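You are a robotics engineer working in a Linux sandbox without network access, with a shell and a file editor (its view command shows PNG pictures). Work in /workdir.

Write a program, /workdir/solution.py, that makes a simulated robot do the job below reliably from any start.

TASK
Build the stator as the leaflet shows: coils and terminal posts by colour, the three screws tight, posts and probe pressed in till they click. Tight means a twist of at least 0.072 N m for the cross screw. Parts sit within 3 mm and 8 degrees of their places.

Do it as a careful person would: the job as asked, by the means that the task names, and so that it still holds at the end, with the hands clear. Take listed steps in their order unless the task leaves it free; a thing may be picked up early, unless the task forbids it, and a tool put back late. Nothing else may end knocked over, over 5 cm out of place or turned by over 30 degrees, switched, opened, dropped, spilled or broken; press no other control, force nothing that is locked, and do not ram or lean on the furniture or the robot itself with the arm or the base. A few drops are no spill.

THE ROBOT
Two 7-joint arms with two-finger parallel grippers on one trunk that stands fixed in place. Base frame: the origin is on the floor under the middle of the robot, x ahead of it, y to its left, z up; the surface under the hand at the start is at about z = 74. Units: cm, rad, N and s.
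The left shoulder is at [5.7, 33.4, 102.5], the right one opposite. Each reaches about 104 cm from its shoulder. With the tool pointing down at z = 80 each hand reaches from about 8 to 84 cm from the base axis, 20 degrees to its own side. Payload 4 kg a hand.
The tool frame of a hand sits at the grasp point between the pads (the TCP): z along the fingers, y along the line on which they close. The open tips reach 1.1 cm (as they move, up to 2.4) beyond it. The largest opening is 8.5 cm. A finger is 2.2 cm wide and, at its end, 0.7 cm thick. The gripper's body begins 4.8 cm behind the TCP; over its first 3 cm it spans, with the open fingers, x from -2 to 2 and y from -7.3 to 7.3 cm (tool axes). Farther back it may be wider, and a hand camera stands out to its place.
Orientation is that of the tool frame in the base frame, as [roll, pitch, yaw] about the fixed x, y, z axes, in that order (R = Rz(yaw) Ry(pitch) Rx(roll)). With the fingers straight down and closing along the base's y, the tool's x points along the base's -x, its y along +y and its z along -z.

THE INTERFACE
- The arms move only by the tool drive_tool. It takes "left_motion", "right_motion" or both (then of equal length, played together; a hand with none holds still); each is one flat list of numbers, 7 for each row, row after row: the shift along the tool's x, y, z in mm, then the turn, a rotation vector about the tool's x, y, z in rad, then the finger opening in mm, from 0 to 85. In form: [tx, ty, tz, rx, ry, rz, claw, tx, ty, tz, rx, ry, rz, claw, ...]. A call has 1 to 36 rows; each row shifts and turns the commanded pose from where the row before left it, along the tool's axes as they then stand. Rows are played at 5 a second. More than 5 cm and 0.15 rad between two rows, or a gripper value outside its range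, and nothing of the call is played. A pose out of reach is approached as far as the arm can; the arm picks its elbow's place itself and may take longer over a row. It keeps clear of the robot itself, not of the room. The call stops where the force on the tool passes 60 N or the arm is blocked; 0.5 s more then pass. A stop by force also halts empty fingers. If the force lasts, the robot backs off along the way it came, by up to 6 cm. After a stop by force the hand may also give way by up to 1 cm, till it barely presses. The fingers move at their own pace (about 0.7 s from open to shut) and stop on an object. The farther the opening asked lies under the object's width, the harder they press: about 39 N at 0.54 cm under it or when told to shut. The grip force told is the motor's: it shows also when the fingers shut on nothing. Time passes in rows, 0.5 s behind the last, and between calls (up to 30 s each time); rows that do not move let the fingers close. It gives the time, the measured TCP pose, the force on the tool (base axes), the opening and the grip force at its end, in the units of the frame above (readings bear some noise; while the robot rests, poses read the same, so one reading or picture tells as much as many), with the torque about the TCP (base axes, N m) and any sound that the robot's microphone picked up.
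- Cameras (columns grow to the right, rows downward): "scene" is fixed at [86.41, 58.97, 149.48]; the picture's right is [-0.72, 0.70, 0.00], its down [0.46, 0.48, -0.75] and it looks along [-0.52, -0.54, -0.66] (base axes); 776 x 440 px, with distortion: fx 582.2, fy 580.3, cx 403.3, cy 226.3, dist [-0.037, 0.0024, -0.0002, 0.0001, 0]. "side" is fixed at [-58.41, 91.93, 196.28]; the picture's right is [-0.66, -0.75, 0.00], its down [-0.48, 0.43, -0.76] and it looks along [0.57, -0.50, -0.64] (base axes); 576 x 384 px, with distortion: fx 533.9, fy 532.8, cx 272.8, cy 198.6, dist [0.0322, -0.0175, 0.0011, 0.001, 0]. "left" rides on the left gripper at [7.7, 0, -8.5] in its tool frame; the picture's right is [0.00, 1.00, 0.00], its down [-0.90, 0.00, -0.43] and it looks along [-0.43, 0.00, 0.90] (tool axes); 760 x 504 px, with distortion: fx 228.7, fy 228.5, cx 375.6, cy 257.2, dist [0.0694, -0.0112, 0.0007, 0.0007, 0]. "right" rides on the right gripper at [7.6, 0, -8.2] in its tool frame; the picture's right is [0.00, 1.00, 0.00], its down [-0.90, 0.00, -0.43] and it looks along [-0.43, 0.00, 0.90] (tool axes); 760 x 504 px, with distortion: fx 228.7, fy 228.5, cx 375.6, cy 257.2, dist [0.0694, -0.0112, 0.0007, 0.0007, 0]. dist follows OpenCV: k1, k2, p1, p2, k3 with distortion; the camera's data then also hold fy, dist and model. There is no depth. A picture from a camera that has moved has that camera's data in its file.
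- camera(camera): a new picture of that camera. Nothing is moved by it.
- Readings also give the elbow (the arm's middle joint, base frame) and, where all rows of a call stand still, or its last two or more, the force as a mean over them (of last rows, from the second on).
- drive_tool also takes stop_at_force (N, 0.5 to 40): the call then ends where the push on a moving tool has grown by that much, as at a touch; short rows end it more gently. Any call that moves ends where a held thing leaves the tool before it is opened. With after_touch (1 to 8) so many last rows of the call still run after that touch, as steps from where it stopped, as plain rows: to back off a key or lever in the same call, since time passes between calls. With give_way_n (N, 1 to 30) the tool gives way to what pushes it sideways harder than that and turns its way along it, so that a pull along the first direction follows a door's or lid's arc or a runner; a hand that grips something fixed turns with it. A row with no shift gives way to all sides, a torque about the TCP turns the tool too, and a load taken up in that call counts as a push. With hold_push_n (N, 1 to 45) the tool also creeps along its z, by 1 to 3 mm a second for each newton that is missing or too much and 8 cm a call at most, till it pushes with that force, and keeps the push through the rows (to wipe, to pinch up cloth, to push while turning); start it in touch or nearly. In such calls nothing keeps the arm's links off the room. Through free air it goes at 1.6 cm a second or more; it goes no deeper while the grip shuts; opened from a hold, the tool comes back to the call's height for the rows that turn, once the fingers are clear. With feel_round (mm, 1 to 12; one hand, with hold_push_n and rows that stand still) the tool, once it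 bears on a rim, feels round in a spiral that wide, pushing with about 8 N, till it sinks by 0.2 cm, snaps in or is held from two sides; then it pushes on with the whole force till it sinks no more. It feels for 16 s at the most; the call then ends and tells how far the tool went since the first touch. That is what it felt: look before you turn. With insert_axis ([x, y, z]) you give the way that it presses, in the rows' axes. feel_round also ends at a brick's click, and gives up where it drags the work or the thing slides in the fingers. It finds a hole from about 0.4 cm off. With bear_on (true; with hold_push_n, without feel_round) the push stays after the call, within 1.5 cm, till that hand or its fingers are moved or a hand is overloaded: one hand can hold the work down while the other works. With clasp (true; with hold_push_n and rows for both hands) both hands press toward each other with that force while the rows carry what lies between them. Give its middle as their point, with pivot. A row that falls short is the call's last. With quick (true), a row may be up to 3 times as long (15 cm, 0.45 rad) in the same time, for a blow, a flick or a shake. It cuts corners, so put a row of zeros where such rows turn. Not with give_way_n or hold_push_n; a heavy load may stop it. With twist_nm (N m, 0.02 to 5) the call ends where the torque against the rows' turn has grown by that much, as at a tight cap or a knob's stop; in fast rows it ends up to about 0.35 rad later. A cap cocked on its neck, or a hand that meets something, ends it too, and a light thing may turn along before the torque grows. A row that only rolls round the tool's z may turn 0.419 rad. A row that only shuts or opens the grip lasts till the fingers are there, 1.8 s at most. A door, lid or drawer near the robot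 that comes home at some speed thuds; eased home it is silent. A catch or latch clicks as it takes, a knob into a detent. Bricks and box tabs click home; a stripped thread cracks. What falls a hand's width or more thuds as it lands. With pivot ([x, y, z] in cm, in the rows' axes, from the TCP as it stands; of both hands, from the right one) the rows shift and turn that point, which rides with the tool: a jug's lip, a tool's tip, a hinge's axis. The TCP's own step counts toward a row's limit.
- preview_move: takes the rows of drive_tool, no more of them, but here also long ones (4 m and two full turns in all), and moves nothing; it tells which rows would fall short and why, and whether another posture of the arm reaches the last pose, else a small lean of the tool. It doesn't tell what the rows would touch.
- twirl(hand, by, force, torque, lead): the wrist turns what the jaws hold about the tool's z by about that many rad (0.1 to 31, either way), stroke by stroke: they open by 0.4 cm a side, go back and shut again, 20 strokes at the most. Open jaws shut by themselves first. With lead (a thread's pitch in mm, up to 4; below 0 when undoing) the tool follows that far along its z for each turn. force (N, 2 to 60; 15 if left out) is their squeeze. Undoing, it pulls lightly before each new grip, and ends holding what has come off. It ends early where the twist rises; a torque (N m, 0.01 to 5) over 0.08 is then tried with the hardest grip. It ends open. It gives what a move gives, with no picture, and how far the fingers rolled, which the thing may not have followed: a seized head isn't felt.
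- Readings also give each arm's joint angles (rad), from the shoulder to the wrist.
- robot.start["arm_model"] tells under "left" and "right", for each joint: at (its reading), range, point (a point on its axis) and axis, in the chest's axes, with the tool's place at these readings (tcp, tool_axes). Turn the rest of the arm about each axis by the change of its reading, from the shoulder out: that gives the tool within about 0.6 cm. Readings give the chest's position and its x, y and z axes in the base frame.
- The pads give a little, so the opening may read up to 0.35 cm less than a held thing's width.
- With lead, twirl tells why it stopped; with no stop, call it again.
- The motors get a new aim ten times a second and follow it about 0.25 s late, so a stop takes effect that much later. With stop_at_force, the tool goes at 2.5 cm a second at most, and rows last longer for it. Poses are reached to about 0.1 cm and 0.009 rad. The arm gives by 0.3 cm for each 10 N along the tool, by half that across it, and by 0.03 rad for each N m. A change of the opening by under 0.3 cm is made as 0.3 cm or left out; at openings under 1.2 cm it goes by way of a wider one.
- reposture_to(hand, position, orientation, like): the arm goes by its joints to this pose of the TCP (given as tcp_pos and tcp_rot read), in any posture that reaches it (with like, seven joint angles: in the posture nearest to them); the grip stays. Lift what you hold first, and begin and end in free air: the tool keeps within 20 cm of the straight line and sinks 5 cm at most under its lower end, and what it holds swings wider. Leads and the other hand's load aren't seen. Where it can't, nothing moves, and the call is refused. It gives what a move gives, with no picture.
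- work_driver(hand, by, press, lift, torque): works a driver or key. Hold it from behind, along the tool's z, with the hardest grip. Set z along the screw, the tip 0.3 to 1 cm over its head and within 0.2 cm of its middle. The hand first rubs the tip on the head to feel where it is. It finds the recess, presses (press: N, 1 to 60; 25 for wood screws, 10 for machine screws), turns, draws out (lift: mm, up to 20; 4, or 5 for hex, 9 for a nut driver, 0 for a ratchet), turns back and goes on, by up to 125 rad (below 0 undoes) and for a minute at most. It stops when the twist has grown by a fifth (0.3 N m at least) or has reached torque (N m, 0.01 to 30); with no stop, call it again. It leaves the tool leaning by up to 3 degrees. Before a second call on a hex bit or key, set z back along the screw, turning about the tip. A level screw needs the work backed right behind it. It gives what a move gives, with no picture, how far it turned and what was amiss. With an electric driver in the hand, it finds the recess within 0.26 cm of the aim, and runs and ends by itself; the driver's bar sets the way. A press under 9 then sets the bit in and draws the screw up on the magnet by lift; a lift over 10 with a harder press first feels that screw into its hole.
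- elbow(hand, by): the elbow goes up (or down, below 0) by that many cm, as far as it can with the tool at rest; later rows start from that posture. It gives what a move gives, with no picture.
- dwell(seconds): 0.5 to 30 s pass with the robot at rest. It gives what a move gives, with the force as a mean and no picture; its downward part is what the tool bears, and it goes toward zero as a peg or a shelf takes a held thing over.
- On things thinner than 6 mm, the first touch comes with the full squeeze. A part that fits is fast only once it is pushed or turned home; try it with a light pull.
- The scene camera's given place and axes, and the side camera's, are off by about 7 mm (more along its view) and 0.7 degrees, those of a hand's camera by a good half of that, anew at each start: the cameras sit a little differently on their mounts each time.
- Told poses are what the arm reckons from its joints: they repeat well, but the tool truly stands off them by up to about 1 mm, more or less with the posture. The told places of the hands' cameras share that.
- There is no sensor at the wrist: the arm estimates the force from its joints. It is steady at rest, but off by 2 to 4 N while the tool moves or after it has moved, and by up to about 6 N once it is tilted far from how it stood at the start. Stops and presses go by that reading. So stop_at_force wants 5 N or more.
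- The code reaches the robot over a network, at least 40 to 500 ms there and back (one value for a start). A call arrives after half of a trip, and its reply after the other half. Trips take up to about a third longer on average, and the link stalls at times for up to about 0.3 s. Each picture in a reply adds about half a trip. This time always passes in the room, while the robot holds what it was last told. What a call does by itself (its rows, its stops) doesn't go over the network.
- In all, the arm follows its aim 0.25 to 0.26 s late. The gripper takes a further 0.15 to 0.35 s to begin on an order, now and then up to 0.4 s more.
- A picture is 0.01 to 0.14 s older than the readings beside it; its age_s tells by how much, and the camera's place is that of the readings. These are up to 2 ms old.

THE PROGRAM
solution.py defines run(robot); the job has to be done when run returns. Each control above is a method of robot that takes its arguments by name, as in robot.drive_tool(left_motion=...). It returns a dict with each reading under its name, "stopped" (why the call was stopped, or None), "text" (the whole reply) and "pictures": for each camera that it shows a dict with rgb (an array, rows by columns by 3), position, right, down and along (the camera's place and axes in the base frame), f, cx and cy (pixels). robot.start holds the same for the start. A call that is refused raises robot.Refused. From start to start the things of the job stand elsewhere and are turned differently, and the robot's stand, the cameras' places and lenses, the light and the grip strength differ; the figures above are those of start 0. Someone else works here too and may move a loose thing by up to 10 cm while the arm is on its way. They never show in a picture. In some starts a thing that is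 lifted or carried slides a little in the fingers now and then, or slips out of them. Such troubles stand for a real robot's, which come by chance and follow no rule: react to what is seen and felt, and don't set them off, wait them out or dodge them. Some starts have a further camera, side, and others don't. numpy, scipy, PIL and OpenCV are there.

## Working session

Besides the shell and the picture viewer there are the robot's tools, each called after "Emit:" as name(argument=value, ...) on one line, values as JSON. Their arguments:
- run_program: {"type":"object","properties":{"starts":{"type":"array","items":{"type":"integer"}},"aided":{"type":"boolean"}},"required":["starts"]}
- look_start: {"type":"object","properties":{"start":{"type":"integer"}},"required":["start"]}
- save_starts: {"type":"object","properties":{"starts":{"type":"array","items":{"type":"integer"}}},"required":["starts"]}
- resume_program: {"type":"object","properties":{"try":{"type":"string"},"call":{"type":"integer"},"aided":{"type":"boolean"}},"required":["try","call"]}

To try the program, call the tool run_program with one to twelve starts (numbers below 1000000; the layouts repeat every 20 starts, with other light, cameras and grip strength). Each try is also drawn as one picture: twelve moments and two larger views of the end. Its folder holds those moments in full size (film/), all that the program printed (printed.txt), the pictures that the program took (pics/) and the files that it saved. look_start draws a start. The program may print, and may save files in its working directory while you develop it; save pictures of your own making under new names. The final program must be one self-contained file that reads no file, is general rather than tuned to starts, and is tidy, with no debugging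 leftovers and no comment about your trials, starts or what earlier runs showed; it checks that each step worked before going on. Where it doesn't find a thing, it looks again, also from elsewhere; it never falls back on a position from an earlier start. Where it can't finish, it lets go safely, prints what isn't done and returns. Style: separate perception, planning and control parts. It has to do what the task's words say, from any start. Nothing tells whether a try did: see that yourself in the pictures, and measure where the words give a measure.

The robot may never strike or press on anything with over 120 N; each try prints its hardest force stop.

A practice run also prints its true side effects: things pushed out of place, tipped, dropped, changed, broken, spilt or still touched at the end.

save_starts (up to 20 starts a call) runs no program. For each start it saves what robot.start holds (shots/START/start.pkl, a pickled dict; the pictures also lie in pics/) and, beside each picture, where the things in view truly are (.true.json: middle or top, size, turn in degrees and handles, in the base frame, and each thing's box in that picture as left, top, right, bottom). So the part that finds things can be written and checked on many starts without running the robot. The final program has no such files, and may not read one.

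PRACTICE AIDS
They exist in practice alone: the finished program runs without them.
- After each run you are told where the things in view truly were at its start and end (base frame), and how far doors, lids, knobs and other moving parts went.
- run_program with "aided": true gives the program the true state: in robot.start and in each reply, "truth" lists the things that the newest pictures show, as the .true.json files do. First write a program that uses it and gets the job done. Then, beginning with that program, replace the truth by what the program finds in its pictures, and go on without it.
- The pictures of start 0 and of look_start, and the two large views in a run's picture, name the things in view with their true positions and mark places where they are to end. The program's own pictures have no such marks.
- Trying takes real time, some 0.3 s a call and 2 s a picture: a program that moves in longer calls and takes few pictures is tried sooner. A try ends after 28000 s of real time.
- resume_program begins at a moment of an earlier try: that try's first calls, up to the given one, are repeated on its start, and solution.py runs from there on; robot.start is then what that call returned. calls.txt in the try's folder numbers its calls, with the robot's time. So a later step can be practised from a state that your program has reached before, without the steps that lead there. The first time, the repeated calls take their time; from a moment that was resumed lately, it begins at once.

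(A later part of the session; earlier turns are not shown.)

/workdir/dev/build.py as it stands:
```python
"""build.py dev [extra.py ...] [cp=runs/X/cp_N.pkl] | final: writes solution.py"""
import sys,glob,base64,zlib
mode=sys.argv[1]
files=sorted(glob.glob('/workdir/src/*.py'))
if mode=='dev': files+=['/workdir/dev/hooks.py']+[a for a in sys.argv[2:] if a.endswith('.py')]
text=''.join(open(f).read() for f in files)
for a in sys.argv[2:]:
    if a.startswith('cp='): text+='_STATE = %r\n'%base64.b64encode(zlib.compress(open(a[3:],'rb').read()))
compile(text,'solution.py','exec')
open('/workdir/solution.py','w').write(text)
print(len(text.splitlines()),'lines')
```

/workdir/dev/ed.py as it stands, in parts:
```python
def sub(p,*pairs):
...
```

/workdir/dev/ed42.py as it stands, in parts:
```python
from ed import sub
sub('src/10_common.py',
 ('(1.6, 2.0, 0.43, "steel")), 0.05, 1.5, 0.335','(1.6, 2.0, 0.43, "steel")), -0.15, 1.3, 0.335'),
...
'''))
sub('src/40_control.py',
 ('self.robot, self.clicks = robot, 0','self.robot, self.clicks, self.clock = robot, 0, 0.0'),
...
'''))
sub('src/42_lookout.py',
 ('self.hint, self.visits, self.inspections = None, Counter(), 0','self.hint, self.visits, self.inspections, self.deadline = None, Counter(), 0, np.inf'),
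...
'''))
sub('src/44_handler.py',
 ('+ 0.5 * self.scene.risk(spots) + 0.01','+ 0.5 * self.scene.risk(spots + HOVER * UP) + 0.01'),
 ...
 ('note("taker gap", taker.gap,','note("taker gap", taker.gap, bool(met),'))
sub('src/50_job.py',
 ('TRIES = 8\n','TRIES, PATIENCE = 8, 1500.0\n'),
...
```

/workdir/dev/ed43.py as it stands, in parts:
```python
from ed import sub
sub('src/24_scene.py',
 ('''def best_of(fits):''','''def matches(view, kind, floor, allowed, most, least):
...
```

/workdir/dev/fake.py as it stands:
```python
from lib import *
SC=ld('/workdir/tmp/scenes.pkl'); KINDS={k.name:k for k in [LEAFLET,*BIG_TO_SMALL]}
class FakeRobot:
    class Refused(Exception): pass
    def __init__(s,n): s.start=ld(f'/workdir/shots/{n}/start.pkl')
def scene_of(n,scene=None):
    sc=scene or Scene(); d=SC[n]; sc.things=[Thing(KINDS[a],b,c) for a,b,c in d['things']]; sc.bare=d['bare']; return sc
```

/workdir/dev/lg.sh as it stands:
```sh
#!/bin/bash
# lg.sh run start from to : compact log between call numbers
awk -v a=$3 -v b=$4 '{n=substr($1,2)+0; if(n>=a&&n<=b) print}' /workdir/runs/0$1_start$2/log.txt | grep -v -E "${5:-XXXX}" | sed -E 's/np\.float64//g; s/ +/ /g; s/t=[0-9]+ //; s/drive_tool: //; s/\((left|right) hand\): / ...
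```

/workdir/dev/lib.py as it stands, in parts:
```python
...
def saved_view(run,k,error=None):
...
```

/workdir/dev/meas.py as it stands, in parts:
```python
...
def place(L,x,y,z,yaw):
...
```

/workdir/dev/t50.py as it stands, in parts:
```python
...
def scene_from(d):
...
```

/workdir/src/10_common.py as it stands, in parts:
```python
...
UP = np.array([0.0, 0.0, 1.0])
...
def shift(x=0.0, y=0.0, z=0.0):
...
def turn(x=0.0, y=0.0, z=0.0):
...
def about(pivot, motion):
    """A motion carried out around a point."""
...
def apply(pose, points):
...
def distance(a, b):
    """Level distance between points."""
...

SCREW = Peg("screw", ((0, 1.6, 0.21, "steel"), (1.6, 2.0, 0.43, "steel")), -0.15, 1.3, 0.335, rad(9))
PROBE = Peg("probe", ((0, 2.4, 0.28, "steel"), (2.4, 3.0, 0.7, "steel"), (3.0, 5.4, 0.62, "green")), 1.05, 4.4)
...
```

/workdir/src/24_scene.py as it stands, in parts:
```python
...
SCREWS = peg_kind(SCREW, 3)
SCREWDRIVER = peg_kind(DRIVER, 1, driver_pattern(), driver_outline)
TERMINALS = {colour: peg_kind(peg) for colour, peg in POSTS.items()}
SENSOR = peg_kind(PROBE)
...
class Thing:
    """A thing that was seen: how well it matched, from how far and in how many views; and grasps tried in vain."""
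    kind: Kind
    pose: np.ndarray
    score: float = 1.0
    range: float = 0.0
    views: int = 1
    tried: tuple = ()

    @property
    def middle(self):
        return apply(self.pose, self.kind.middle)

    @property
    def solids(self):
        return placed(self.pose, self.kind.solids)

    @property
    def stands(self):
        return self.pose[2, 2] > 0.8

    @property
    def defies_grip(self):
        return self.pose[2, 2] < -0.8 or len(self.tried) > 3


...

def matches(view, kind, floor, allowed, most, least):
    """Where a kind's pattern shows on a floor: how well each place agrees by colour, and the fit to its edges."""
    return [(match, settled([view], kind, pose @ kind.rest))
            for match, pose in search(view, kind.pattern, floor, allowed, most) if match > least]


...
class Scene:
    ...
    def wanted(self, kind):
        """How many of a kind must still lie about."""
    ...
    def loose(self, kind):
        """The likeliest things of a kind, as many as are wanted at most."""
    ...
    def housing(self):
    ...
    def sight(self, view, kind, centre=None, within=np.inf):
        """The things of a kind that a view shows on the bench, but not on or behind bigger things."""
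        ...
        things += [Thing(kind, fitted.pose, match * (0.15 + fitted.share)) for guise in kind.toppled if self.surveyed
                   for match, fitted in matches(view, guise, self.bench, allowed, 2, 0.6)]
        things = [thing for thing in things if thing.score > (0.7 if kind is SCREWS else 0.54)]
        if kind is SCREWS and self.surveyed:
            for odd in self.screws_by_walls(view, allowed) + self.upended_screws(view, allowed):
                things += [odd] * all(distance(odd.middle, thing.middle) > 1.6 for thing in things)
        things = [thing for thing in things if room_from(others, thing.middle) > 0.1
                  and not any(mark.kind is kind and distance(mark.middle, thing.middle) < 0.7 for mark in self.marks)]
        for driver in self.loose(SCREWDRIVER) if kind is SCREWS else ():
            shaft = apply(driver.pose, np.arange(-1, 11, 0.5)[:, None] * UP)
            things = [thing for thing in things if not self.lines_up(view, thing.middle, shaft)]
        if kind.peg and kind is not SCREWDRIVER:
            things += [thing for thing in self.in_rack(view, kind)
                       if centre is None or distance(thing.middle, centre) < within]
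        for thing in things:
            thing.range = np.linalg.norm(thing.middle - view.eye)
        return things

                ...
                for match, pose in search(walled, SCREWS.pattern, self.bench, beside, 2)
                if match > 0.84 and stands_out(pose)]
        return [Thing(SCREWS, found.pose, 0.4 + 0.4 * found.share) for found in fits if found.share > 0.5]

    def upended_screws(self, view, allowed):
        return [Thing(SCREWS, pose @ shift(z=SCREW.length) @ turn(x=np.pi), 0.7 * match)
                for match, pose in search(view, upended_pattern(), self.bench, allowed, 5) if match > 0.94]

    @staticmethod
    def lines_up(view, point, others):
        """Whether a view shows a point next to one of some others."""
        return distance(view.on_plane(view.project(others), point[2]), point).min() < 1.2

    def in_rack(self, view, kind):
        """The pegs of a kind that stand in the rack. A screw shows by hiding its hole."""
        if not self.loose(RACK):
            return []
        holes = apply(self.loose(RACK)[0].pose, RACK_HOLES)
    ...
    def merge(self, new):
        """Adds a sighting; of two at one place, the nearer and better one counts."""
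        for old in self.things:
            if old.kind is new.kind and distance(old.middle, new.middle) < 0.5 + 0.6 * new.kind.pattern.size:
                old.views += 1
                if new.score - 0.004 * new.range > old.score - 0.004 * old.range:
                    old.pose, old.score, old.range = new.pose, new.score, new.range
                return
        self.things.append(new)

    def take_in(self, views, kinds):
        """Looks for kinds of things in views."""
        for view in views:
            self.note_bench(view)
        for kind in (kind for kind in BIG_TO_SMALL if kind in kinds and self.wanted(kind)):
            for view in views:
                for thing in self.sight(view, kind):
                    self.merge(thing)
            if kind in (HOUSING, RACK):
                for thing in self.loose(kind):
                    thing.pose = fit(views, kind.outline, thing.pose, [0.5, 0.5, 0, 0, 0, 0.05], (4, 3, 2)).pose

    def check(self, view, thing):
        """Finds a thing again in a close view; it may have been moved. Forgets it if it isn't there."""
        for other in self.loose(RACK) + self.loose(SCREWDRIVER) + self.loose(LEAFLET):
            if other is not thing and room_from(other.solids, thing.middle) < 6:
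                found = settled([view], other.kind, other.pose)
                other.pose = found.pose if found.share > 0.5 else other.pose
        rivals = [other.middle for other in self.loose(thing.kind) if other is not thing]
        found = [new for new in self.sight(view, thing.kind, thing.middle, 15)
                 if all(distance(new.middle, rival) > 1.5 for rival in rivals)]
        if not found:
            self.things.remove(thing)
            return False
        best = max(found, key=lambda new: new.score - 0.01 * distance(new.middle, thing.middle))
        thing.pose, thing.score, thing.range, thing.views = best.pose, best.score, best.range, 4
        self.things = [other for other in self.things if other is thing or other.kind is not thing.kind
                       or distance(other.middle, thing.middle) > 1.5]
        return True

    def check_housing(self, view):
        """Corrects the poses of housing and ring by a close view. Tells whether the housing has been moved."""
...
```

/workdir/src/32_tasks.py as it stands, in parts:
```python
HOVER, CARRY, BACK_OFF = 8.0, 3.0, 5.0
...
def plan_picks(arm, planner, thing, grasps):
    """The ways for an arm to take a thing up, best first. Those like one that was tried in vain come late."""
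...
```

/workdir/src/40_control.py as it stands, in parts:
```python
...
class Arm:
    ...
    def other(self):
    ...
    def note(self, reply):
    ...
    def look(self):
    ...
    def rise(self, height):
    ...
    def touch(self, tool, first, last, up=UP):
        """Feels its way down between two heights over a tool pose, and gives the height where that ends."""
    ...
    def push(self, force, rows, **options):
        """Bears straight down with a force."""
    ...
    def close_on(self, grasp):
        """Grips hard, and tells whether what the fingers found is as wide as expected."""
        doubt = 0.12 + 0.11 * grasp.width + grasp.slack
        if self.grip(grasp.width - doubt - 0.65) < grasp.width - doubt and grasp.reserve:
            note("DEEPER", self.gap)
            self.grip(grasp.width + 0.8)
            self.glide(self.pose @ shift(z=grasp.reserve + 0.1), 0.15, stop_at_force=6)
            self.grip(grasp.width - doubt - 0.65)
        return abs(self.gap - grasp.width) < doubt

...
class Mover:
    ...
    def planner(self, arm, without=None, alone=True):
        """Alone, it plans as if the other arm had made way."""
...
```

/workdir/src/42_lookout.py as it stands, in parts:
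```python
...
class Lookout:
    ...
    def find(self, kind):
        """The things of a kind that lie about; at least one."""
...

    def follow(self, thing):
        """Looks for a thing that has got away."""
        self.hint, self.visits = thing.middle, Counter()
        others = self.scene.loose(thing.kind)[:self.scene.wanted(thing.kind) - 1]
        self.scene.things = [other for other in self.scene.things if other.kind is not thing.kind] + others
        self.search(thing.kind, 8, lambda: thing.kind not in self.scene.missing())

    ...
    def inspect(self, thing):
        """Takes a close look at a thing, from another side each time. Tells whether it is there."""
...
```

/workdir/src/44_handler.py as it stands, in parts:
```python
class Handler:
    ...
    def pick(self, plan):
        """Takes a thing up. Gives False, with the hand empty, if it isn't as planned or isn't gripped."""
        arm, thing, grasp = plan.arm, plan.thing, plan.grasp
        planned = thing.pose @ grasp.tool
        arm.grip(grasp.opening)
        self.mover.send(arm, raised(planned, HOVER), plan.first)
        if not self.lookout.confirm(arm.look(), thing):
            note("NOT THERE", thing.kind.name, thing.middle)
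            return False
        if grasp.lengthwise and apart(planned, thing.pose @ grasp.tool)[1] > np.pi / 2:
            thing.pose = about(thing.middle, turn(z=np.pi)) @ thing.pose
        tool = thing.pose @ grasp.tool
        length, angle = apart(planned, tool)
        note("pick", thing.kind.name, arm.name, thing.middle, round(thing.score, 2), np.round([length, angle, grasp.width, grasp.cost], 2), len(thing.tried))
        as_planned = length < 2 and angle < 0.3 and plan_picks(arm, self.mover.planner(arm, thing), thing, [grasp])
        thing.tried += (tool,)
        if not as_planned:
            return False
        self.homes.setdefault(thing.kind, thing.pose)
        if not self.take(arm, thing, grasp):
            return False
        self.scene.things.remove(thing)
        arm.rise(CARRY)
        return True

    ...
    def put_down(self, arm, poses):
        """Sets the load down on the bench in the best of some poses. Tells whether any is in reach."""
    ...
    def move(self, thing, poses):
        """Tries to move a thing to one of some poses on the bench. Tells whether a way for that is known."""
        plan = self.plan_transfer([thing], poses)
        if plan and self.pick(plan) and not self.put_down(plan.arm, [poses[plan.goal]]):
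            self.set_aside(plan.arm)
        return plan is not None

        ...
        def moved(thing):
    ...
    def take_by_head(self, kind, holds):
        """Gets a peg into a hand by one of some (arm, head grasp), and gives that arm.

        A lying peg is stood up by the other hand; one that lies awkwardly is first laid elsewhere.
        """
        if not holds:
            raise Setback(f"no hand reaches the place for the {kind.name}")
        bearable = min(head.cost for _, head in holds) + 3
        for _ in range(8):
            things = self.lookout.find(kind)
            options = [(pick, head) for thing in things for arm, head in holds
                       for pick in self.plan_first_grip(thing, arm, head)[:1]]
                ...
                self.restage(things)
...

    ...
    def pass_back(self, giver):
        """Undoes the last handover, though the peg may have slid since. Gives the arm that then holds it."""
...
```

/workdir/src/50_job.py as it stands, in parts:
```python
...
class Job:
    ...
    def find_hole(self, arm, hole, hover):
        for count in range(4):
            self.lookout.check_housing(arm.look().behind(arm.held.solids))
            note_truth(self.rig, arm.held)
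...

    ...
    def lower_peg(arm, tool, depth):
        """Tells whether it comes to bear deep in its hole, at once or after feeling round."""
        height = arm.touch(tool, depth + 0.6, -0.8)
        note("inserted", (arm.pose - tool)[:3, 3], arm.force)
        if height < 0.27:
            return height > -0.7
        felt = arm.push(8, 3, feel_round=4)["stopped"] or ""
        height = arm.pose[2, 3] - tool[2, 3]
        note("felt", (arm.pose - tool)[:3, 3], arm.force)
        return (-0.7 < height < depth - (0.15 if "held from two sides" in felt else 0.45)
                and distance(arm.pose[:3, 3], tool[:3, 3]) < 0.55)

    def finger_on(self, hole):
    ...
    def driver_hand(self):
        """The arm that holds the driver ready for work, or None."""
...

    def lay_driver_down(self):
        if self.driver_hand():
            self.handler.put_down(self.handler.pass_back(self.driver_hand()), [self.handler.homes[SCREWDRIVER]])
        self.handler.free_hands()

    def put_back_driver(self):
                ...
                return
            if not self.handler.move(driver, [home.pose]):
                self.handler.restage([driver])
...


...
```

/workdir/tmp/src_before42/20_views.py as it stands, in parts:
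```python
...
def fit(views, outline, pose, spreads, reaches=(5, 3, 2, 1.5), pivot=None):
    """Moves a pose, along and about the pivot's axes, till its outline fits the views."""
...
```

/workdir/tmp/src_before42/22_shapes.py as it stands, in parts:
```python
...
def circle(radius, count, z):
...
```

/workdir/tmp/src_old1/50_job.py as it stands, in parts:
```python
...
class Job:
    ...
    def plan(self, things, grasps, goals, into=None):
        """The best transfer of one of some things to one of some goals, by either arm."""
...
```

```bash
cd /workdir; cp -r src tmp/src_before48; cd dev; python - <<'E'
from ed import sub
sub('src/10_common.py',('"steel")), -0.15, 1.3, 0.335','"steel")), -0.05, 1.4, 0.335'))
sub('src/40_control.py',('doubt = 0.12 + 0.11 * grasp.width + grasp.slack','doubt = 0.07 + 0.13 * grasp.width + grasp.slack'))
sub('src/50_job.py',
('''        for count in range(4):
            self.lookout.check_housing(arm.look()''','''        for count in range(2):
            self.lookout.check_housing(arm.look()'''),
('''        """Tells whether it comes to bear deep in its hole, at once or after feeling round."""
        height = arm.touch(tool, depth + 0.6, -0.8)
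        note("inserted", (arm.pose - tool)[:3, 3], arm.force)
        if height < 0.27:
            return height > -0.7
        felt = arm.push(8, 3, feel_round=4)["stopped"] or ""
        height = arm.pose[2, 3] - tool[2, 3]
        note("felt", (arm.pose - tool)[:3, 3], arm.force)
        return (-0.7 < height < depth - (0.15 if "held from two sides" in felt else 0.45)
                and distance(arm.pose[:3, 3], tool[:3, 3]) < 0.55)
''','''        """Feels it into its hole, and tells whether it comes to bear deep in there."""
        height = arm.touch(tool, depth + 0.6, -0.8)
        note("inserted", (arm.pose - tool)[:3, 3], arm.force)
        if height < -0.7:
            return False
        hemmed_in = "held from two sides" in (arm.push(8, 3, feel_round=4)["stopped"] or "")
        note("felt", (arm.pose - tool)[:3, 3], arm.force)
        highest, play = (depth - 0.15, 0.65) if hemmed_in else (depth / 2, 0.35)
        return -0.7 < arm.pose[2, 3] - tool[2, 3] < highest and distance(arm.pose[:3, 3], tool[:3, 3]) < play
'''),
('''            self.handler.put_down(self.handler.pass_back(self.driver_hand()), [self.handler.homes[SCREWDRIVER]])
''','''            self.handler.put_down(self.handler.pass_back(self.driver_hand()), self.driver_places())
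'''),
('''    def lay_driver_down(self):
''','''    def driver_places(self):
        """Where the driver lay, and right beside that."""
        return [shift(*way) @ self.handler.homes[SCREWDRIVER] for way in [0 * UP, *circle(1.0, 4, 0)]]

    def lay_driver_down(self):
'''),
('''self.handler.move(driver, [home.pose])''','''self.handler.move(driver, self.driver_places())'''))
sub('src/44_handler.py',
('''        self.scene.things.remove(thing)
        arm.rise(CARRY)''','''        self.scene.take_out(thing)
        arm.rise(CARRY)'''),
('''not self.put_down(plan.arm, [poses[plan.goal]])''','''not self.put_down(plan.arm, poses)'''),
('''            things = self.lookout.find(kind)
            options =''','''            things = self.lookout.find_head(kind)
            options ='''),
('''        as_planned = length < 2 and angle < 0.3 and plan_picks(arm, self.mover.planner(arm, thing), thing, [grasp])
        thing.tried += (tool,)
        if not as_planned:
            return False
''','''        as_planned = length < 2 and angle < 0.3 and plan_picks(arm, self.mover.planner(arm, thing), thing, [grasp])
        thing.tried += (tool,)
        if not as_planned:
            return False
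'''))
sub('src/42_lookout.py',
('''    def follow(self, thing):''','''    def find_head(self, kind):
        """Finds pegs, and looks at a lying post until it is plain which of its ends is the head."""
        for _ in range(5):
            peg = self.find(kind)[0]
            if not peg.has_like_ends or peg.lead > 0.1:
                break
            self.inspect(peg)
            note("lead", peg.lead, peg.pose[:3, 2])
        return self.find(kind)

    def follow(self, thing):'''))
sub('src/24_scene.py',
('''    """A thing that was seen: how well it matched, from how far and in how many views; and grasps tried in vain."""
''','''    """A thing that was seen: how well it matched, from how far and in how many views; and grasps tried in vain.

    Lead sums up by how much better it fitted close views than it would have the other way round.
    """
'''),
('''    tried: tuple = ()

''','''    tried: tuple = ()
    lead: float = 0.0

'''),
('''    @property
    def defies_grip(self):''','''    @property
    def has_like_ends(self):
        return self.kind in TERMINALS.values() and not self.stands

    @property
    def defies_grip(self):'''),
('''def matches(view, kind, floor''','''def weigh_ends(view, old, new):
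    """The likelier of a lying post's two poses, with its lead, from a new sighting and all before at that place."""
    pivot = shift(*new.middle)
    ahead, behind = (fit([view], new.kind.outline, about(new.middle, turn(z=yaw)) @ new.pose,
                         [0.4, 0.4, 0.04, 0, 0, 0.12], pivot=pivot) for yaw in (0, np.pi))
    lead = ahead.share - behind.share
    if distance(old.middle, new.middle) < 1:
        lead += old.lead * np.round(old.pose[:3, 2] @ new.pose[:3, 2])
    return (ahead if lead > 0 else behind).pose, abs(lead)


def matches(view, kind, floor'''),
('''        thing.pose, thing.score, thing.range, thing.views = best.pose''','''        if best.has_like_ends:
            best.pose, thing.lead = weigh_ends(view, thing, best)
        thing.pose, thing.score, thing.range, thing.views = best.pose'''),
('''                if new.score - 0.004 * new.range > old.score - 0.004 * old.range:''','''                if new.score - 0.004 * new.range > old.score - 0.004 * old.range and not old.lead:'''),
('''    def take_in(self, views, kinds):''','''    def take_out(self, thing):
        """Forgets a thing that has been taken up. With the last of a kind go all that only looked like it."""
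        last = self.wanted(thing.kind) == 1
        self.things = [other for other in self.things if other is not thing and not (last and other.kind is thing.kind)]

    def take_in(self, views, kinds):'''),
('''        for driver in self.loose(SCREWDRIVER) if kind is SCREWS else ():
            shaft = apply(driver.pose, np.arange(-1, 11, 0.5)[:, None] * UP)
            things = [thing for thing in things if not self.lines_up(view, thing.middle, shaft)]
''','''        if kind is SCREWS and things:
            shafts = self.shafts(view)
            things = [thing for thing in things if not any(self.lines_up(view, thing.middle, line) for line in shafts)]
'''),
('''    @staticmethod
    def lines_up(''','''    def shafts(self, view):
        """Points along the steel shafts of driver and probe, which look much like screws and may have been moved."""
        pegs = self.loose(SCREWDRIVER)
        for kind in (SCREWDRIVER, SENSOR) if self.surveyed else ():
            pegs += [peg for peg in self.sight(view, kind) if peg.score > 0.7]
        return [apply(peg.pose, np.arange(-1, peg.kind.peg.length / 2 + 0.8, 0.5)[:, None] * UP) for peg in pegs]

    @staticmethod
    def lines_up('''))
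E
grep -n "views=4\|Thing(" ../src/44_handler.py | head; ls /workdir/runs/043_start58 | grep -c "^v"; W=150 ./lg.sh 43 58 250 420 "housing|stopped in row|truth" | grep -E "pick screw|SETBACK|NOT" | head
```

```text
77:        arm.load = Thing(thing.kind, shift(*-offset) @ inverse(grasp.tool))
97:        thing, by_head = Thing(arm.load.kind, stance.tool @ arm.load.pose, views=4), arm.holds_head
257:        taker.load = Thing(giver.load.kind, pose)
105
[264 v41] SETBACK screw 1 the screw has got away
[273 v44] pick screw right [ 70.91 -13.8 74.36] 0.7 [0.44 0.03 0.42 1.19] 0
[283 v44] SETBACK screw 1 the screw has got away
[292 v47] pick screw left [52.1 17.04 74.35] 0.72 [0.23 0.08 0.42 1.21] 0
[329 v49] pick screw left [ 45.79 -10.18 74.35] 0.83 [0.31 0.13 0.42 1.21] 0
[369 v51] pick screw right [ 69.25 -29.1 74.35] 0.77 [0.12 0.23 0.42 1.3 ] 0
[376 v51] SETBACK screw 3 the screw has got away
[384 v54] pick screw right [ 68.75 -28.35 74.35] 0.78 [0.1 0.04 0.42 1.3 ] 0
[415 v54] SETBACK screw 3 the screw has got away
```

```bash
cd /workdir/dev; W=150 ./lg.sh 43 58 415 560 "housing|stopped in row|truth" | grep -E "pick screw|SETBACK|NOT" | head -5; cat > t74.py <<'E'
from t50 import *
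import re
for s in sys.argv[1:]:
    d=f'/workdir/runs/043_start{s}'; sc=scene_from(d)
    for l in open(d+'/log.txt'):
        m=re.match(r'\[\d+ t=\d+ v(\d+)\] pick screw \w+ \[(.*?)\]',l)
        if not m: continue
        v=saved_view(d,int(m.group(1))); c=np.array(list(map(float,m.group(2).split())))
        t0=time.time(); ts=sc.sight(v,SCREWS,c,15); al=min(v.truth,key=lambda t:distance(t['centre'],c))
        print(s,m.group(1),al['name'][-11:],round(float(distance(al['centre'],c)),1),'seen' if any(distance(t.middle,c)<1 for t in ts) else 'REJECTED',round(time.time()-t0,1),end=' | ')
    print()
E
OMP_NUM_THREADS=1 python t74.py 58 42 44 45 51
```

```text
[415 v54] SETBACK screw 3 the screw has got away
[494 v86] NOT THERE screw [ 65.79 -58.73 74.36]
[499 v88] pick screw right [ 65.87 -58.64 74.36] 0.71 [0.4 0.04 2.06 3.4 ] 0
[511 v89] pick screw right [ 66.32 -68.31 75.02] 0.67 [11.13 2.6 2.06 3.4 ] 1
[516 v91] pick screw right [ 67.58 -67.89 74.36] 0.84 [3.24 2.87 0.86 0. ] 2
58 40 cross screw 0.1 seen 2.9 | 58 44 cross screw 0.1 seen 3.8 | 58 47 cross screw 0.1 seen 1.2 | 58 49 cross screw 0.1 seen 1.7 | 58 51 cross screw 0.0 seen 2.1 | 58 54 cross screw 0.1 seen 1.5 | 58 88 ature probe 1.4 REJECTED 2.2 | 58 89 ature probe 2.2 REJECTED 2.0 | 58 91 ature probe 0.8 REJECTED 1.7 | 58 92 ature probe 0.8 REJECTED 2.1 | 58 94 ature probe 1.8 REJECTED 1.6 | 58 96 ature probe 0.9 REJECTED 3.2 | 58 98 ature probe 1.9 REJECTED 1.5 | 58 100 ature probe 0.9 REJECTED 1.7 | 58 102 ature probe 1.7 REJECTED 1.7 | 58 103 ature probe 1.9 REJECTED 1.7 | 58 104 ature probe 1.8 REJECTED 1.6 | 
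42 38 cross screw 0.1 seen 3.3 | 42 40 cross screw 0.2 seen 2.6 | 42 42 cross screw 0.0 seen 2.4 | 42 45 cross screw 0.0 seen 2.9 | 
44 36 cross screw 0.2 seen 2.6 | 44 38 cross screw 0.1 seen 2.3 | 44 40 cross screw 0.1 seen 2.4 | 
45 46 cross screw 0.1 seen 2.1 | 45 48 cross screw 0.1 seen 3.1 | 45 49 cross screw 0.2 seen 2.1 | 45 50 cross screw 0.1 seen 2.2 | 45 51 cross screw 0.1 seen 2.3 | 45 52 cross screw 0.1 seen 2.4 | 45 55 cross screw 0.1 seen 2.1 | 45 56 cross screw 0.1 seen 2.1 | 45 59 cross screw 0.6 REJECTED 1.3 | 45 61 cross screw 0.2 REJECTED 1.2 | 45 62 cross screw 0.3 seen 2.3 | 45 63 cross screw 0.1 seen 2.2 | 
51 36 cross screw 0.1 seen 2.8 | 51 39 cross screw 0.6 seen 2.2 | 51 40 cross screw 0.1 seen 2.4 | 51 41 cross screw 0.1 seen 2.9 | 51 44 cross screw 0.1 seen 3.3 | 51 47 cross screw 0.0 seen 3.0 | 51 48 cross screw 0.2 seen 1.9 | 
```

```bash
cd /workdir/dev; cat dry.py | head -70
```

```text
"""Kinematic dry run of the whole job on surveyed layouts (no pictures, no physics): dry.py layouts..."""
from fake import *
import lib
LOG=[]
def _note(*a):
    if a[0] in ('pick','SETBACK','put down','aim','SETBACK in recovery'): LOG.append(a)
lib.note=_note; lib.note_truth=lambda *a:None
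class Kin(FakeRobot):
    def __init__(s,n):
        super().__init__(n); s.t=0
    def bind(s,rig): s.rig=rig; s.state={a.name:[a.pose.copy(),a.joints.copy(),a.gap] for a in rig.arms}
    def reply(s,**k):
        r=dict(stopped=None,text='',**k)
        for n,(p,q,g) in s.state.items():
            with warnings.catch_warnings():
                warnings.simplefilter('ignore'); e=Rotation.from_matrix(p[:3,:3]).as_euler('xyz')
            r.update({n+'_tcp_pos':p[:3,3],n+'_tcp_rot':e,n+'_joint angles':q,n+'_ft_force':[0,0,0],n+'_finger_gap':g})
        return r
    def drive_tool(s,left_motion=None,right_motion=None,**o):
        n='left' if left_motion else 'right'; st=s.state[n]; arm=getattr(s.rig,n)
        for row in np.reshape(left_motion or right_motion,(-1,7)):
            assert np.linalg.norm(row[:3])<=50 and np.linalg.norm(row[3:6])<=.15
            st[0]=st[0]@shift(*row[:3]/10)@turn(*row[3:6]); q,ok=arm.kinematics.solve(st[0],st[1],8); st[1]=q[0]; s.t+=.2
            if not ok[0]: LOG.append(('SHORT',n,st[0][:3,3].round()))
        if not arm.load: st[2]=row[6]/10
        s.t+=.7
        if 'give_way_n' in o: s.rig.clicks+=1
        return s.reply()
    def reposture_to(s,hand,position,orientation,like):
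        st=s.state[hand]; s.t+=1.1+2.8*np.abs(st[1]-like).max(); st[0]=frame(Rotation.from_euler('xyz',orientation).as_matrix(),position); st[1]=np.array(like); return s.reply()
    def work_driver(s,**k): s.t+=80; r=s.reply(turned=20); r['stopped']='twist'; return r
def close_on(self,g): w=g.width; self.claw=max(w-.8,0); self.gap=self.rig.robot.state[self.name][2]=w; return True
def touch(self,tool,first,last,up=None): self.glide(tool,1.0); self.rig.robot.t+=4; return 0.0
Arm.close_on=close_on; Arm.touch=touch
class V:
    def behind(s,x): return s
Arm.look=lambda s:V()
Lookout.confirm=lambda s,v,t:True; Lookout.check_load=lambda s,a:None; lib.Job.lower_peg=staticmethod(lambda a,t,d:(a.glide(t),True)[1]); Lookout.check_housing=lambda s,v:None; Lookout.check_seat=lambda s,*a:None; Lookout.review_housing=lambda s:None
def follow(s,t): s.scene.things.append(Thing(t.kind,upright(*t.middle[:2],74,1.0)@t.kind.rest))
Lookout.follow=follow; Lookout.search=lambda *a:None
lib.bit_in_view=lambda v,p:Fit(p,1,None)
def dry(n,change=None):
    LOG.clear(); t=time.time(); r=Kin(n); job=Job(r); r.bind(job.rig); scene_of(n,job.scene)
    if change: change(job.scene)
    for a in job.rig.arms: a.grip(2.0); job.mover.park(a)
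    steps=job.steps()[1:]; lib.TRIES=2
    while steps and job.attempt(*steps[0]): steps.pop(0)
    out=[]
    for a in LOG:
        if a[0]=='pick': out.append(a[1].replace(' coil','C').replace(' post','P').replace('screwdriver','DRV')[-4:].strip()+a[2][0].upper())
        elif a[0]=='put down': out.append('(down)')
        elif a[0]=='aim': out.append(f'<{a[3]:.0f}>')
        else: out.append(str(a))
    print(n,f'sim {r.t:.0f} cpu {time.time()-t:.0f}','LEFT '+steps[0][0] if steps else 'ok',' '.join(out)[:700],flush=True)
if __name__=='__main__':
    for n in sys.argv[1:]: dry(int(n))
```

```bash
cd /workdir/dev; sed -i 's/^Lookout.follow=follow;/Lookout.find_head=Lookout.find; Lookout.follow=follow;/' dry.py; python - <<'E'
from t50 import *
d='/workdir/runs/043_start45'; sc=scene_from(d)
for k in (59,61):
    v=saved_view(d,k); print([ (p[0].round(1),p[-1].round(1)) for p in sc.shafts(v)], [t['centre'] for t in v.truth if t['name']=='cross screw'], sc.housing.middle,[t['centre'] for t in v.truth if 'housing' in t['name']])
E
W=150 ./lg.sh 43 45 330 460 "housing|stopped in row|truth" | grep -E "pick screw|SETBACK|NOT|gripped" | head -20; (OMP_NUM_THREADS=1 python dry.py 10 & OMP_NUM_THREADS=1 python dry.py 6; wait)
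```

```text
[(array([ 63.3, -35.2,  74.5]), array([ 51.8, -35.3,  75.2]))] [[50.8, 2.9, 81.2], [59.5, 7.8, 81.2], [53.8, -20.0, 74.3]] [56.843  2.408 74.007] [[56.9, 2.3, 77.3]]
[(array([ 63.3, -35.2,  74.5]), array([ 51.8, -35.3,  75.2]))] [[50.8, 2.9, 81.2], [59.5, 7.8, 81.2], [53.8, -20.0, 74.3]] [56.843  2.408 74.007] [[56.9, 2.3, 77.3]]
[334 v55] pick screw right [ 81.36 -17.23 74.32] 0.85 [0.05 0.02 0.86 1.39] 0
[339 v55] gripped True -0.14 0.92 [-3. -2.9 4.7]
[351 v56] pick screw left [47.98 -5.11 74.33] 0.78 [0.26 0.26 0.42 1.2 ] 0
[356 v56] gripped True -0.1 0.36 [-0.2 -1. 2. ]
[358 v56] SETBACK screw 3 the screw has got away
[367 v59] pick screw right [ 53.48 -19.47 74.99] 0.68 [3.43 1.99 0.42 1.21] 0
[372 v61] pick screw right [ 53.63 -20.03 74.33] 0.8 [0.02 0.12 0.86 0. ] 1
[377 v61] gripped True -0.05 0.88 [-0.4 -1.7 0.7]
[389 v62] pick screw right [ 50.16 -11.34 74.33] 0.72 [0.37 0.03 0.42 1.21] 0
[395 v62] gripped False -0.08 0.0 [ 0. -0.1 6.5]
[401 v63] pick screw right [ 49.63 -11.04 74.33] 0.79 [0.56 0.22 0.42 1.21] 1
[408 v63] gripped True -0.06 0.4 [ 1.4 -0.5 3.7]
[438 v65] pick screwdriver right [ 52.07 -34.73 75.14] 0.66 [0.6 0.01 2.72 0.05] 0
[445 v65] gripped True -0.03 2.88 [-1.9 0.9 3.3]
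6 sim 1281 cpu 77 ok redCL redCL lowCL lowCL lueCL lueCL ringL crewR crewR (down) crewR crewR DRVR <6> <6> <0> (down) luePR redPR lowPR robeR
10 sim 1266 cpu 88 ok redCL redCL lowCL lowCL lueCL lueCR ringR crewR crewL crewR DRVR <0> <0> <0> (down) luePR redPR lowPR robeR
```

```bash
cd /workdir; python dev/build.py dev; df -h /workdir | tail -1
```

```text
3061 lines
/dev/vda        252G  9.5G   72G  12% /
```

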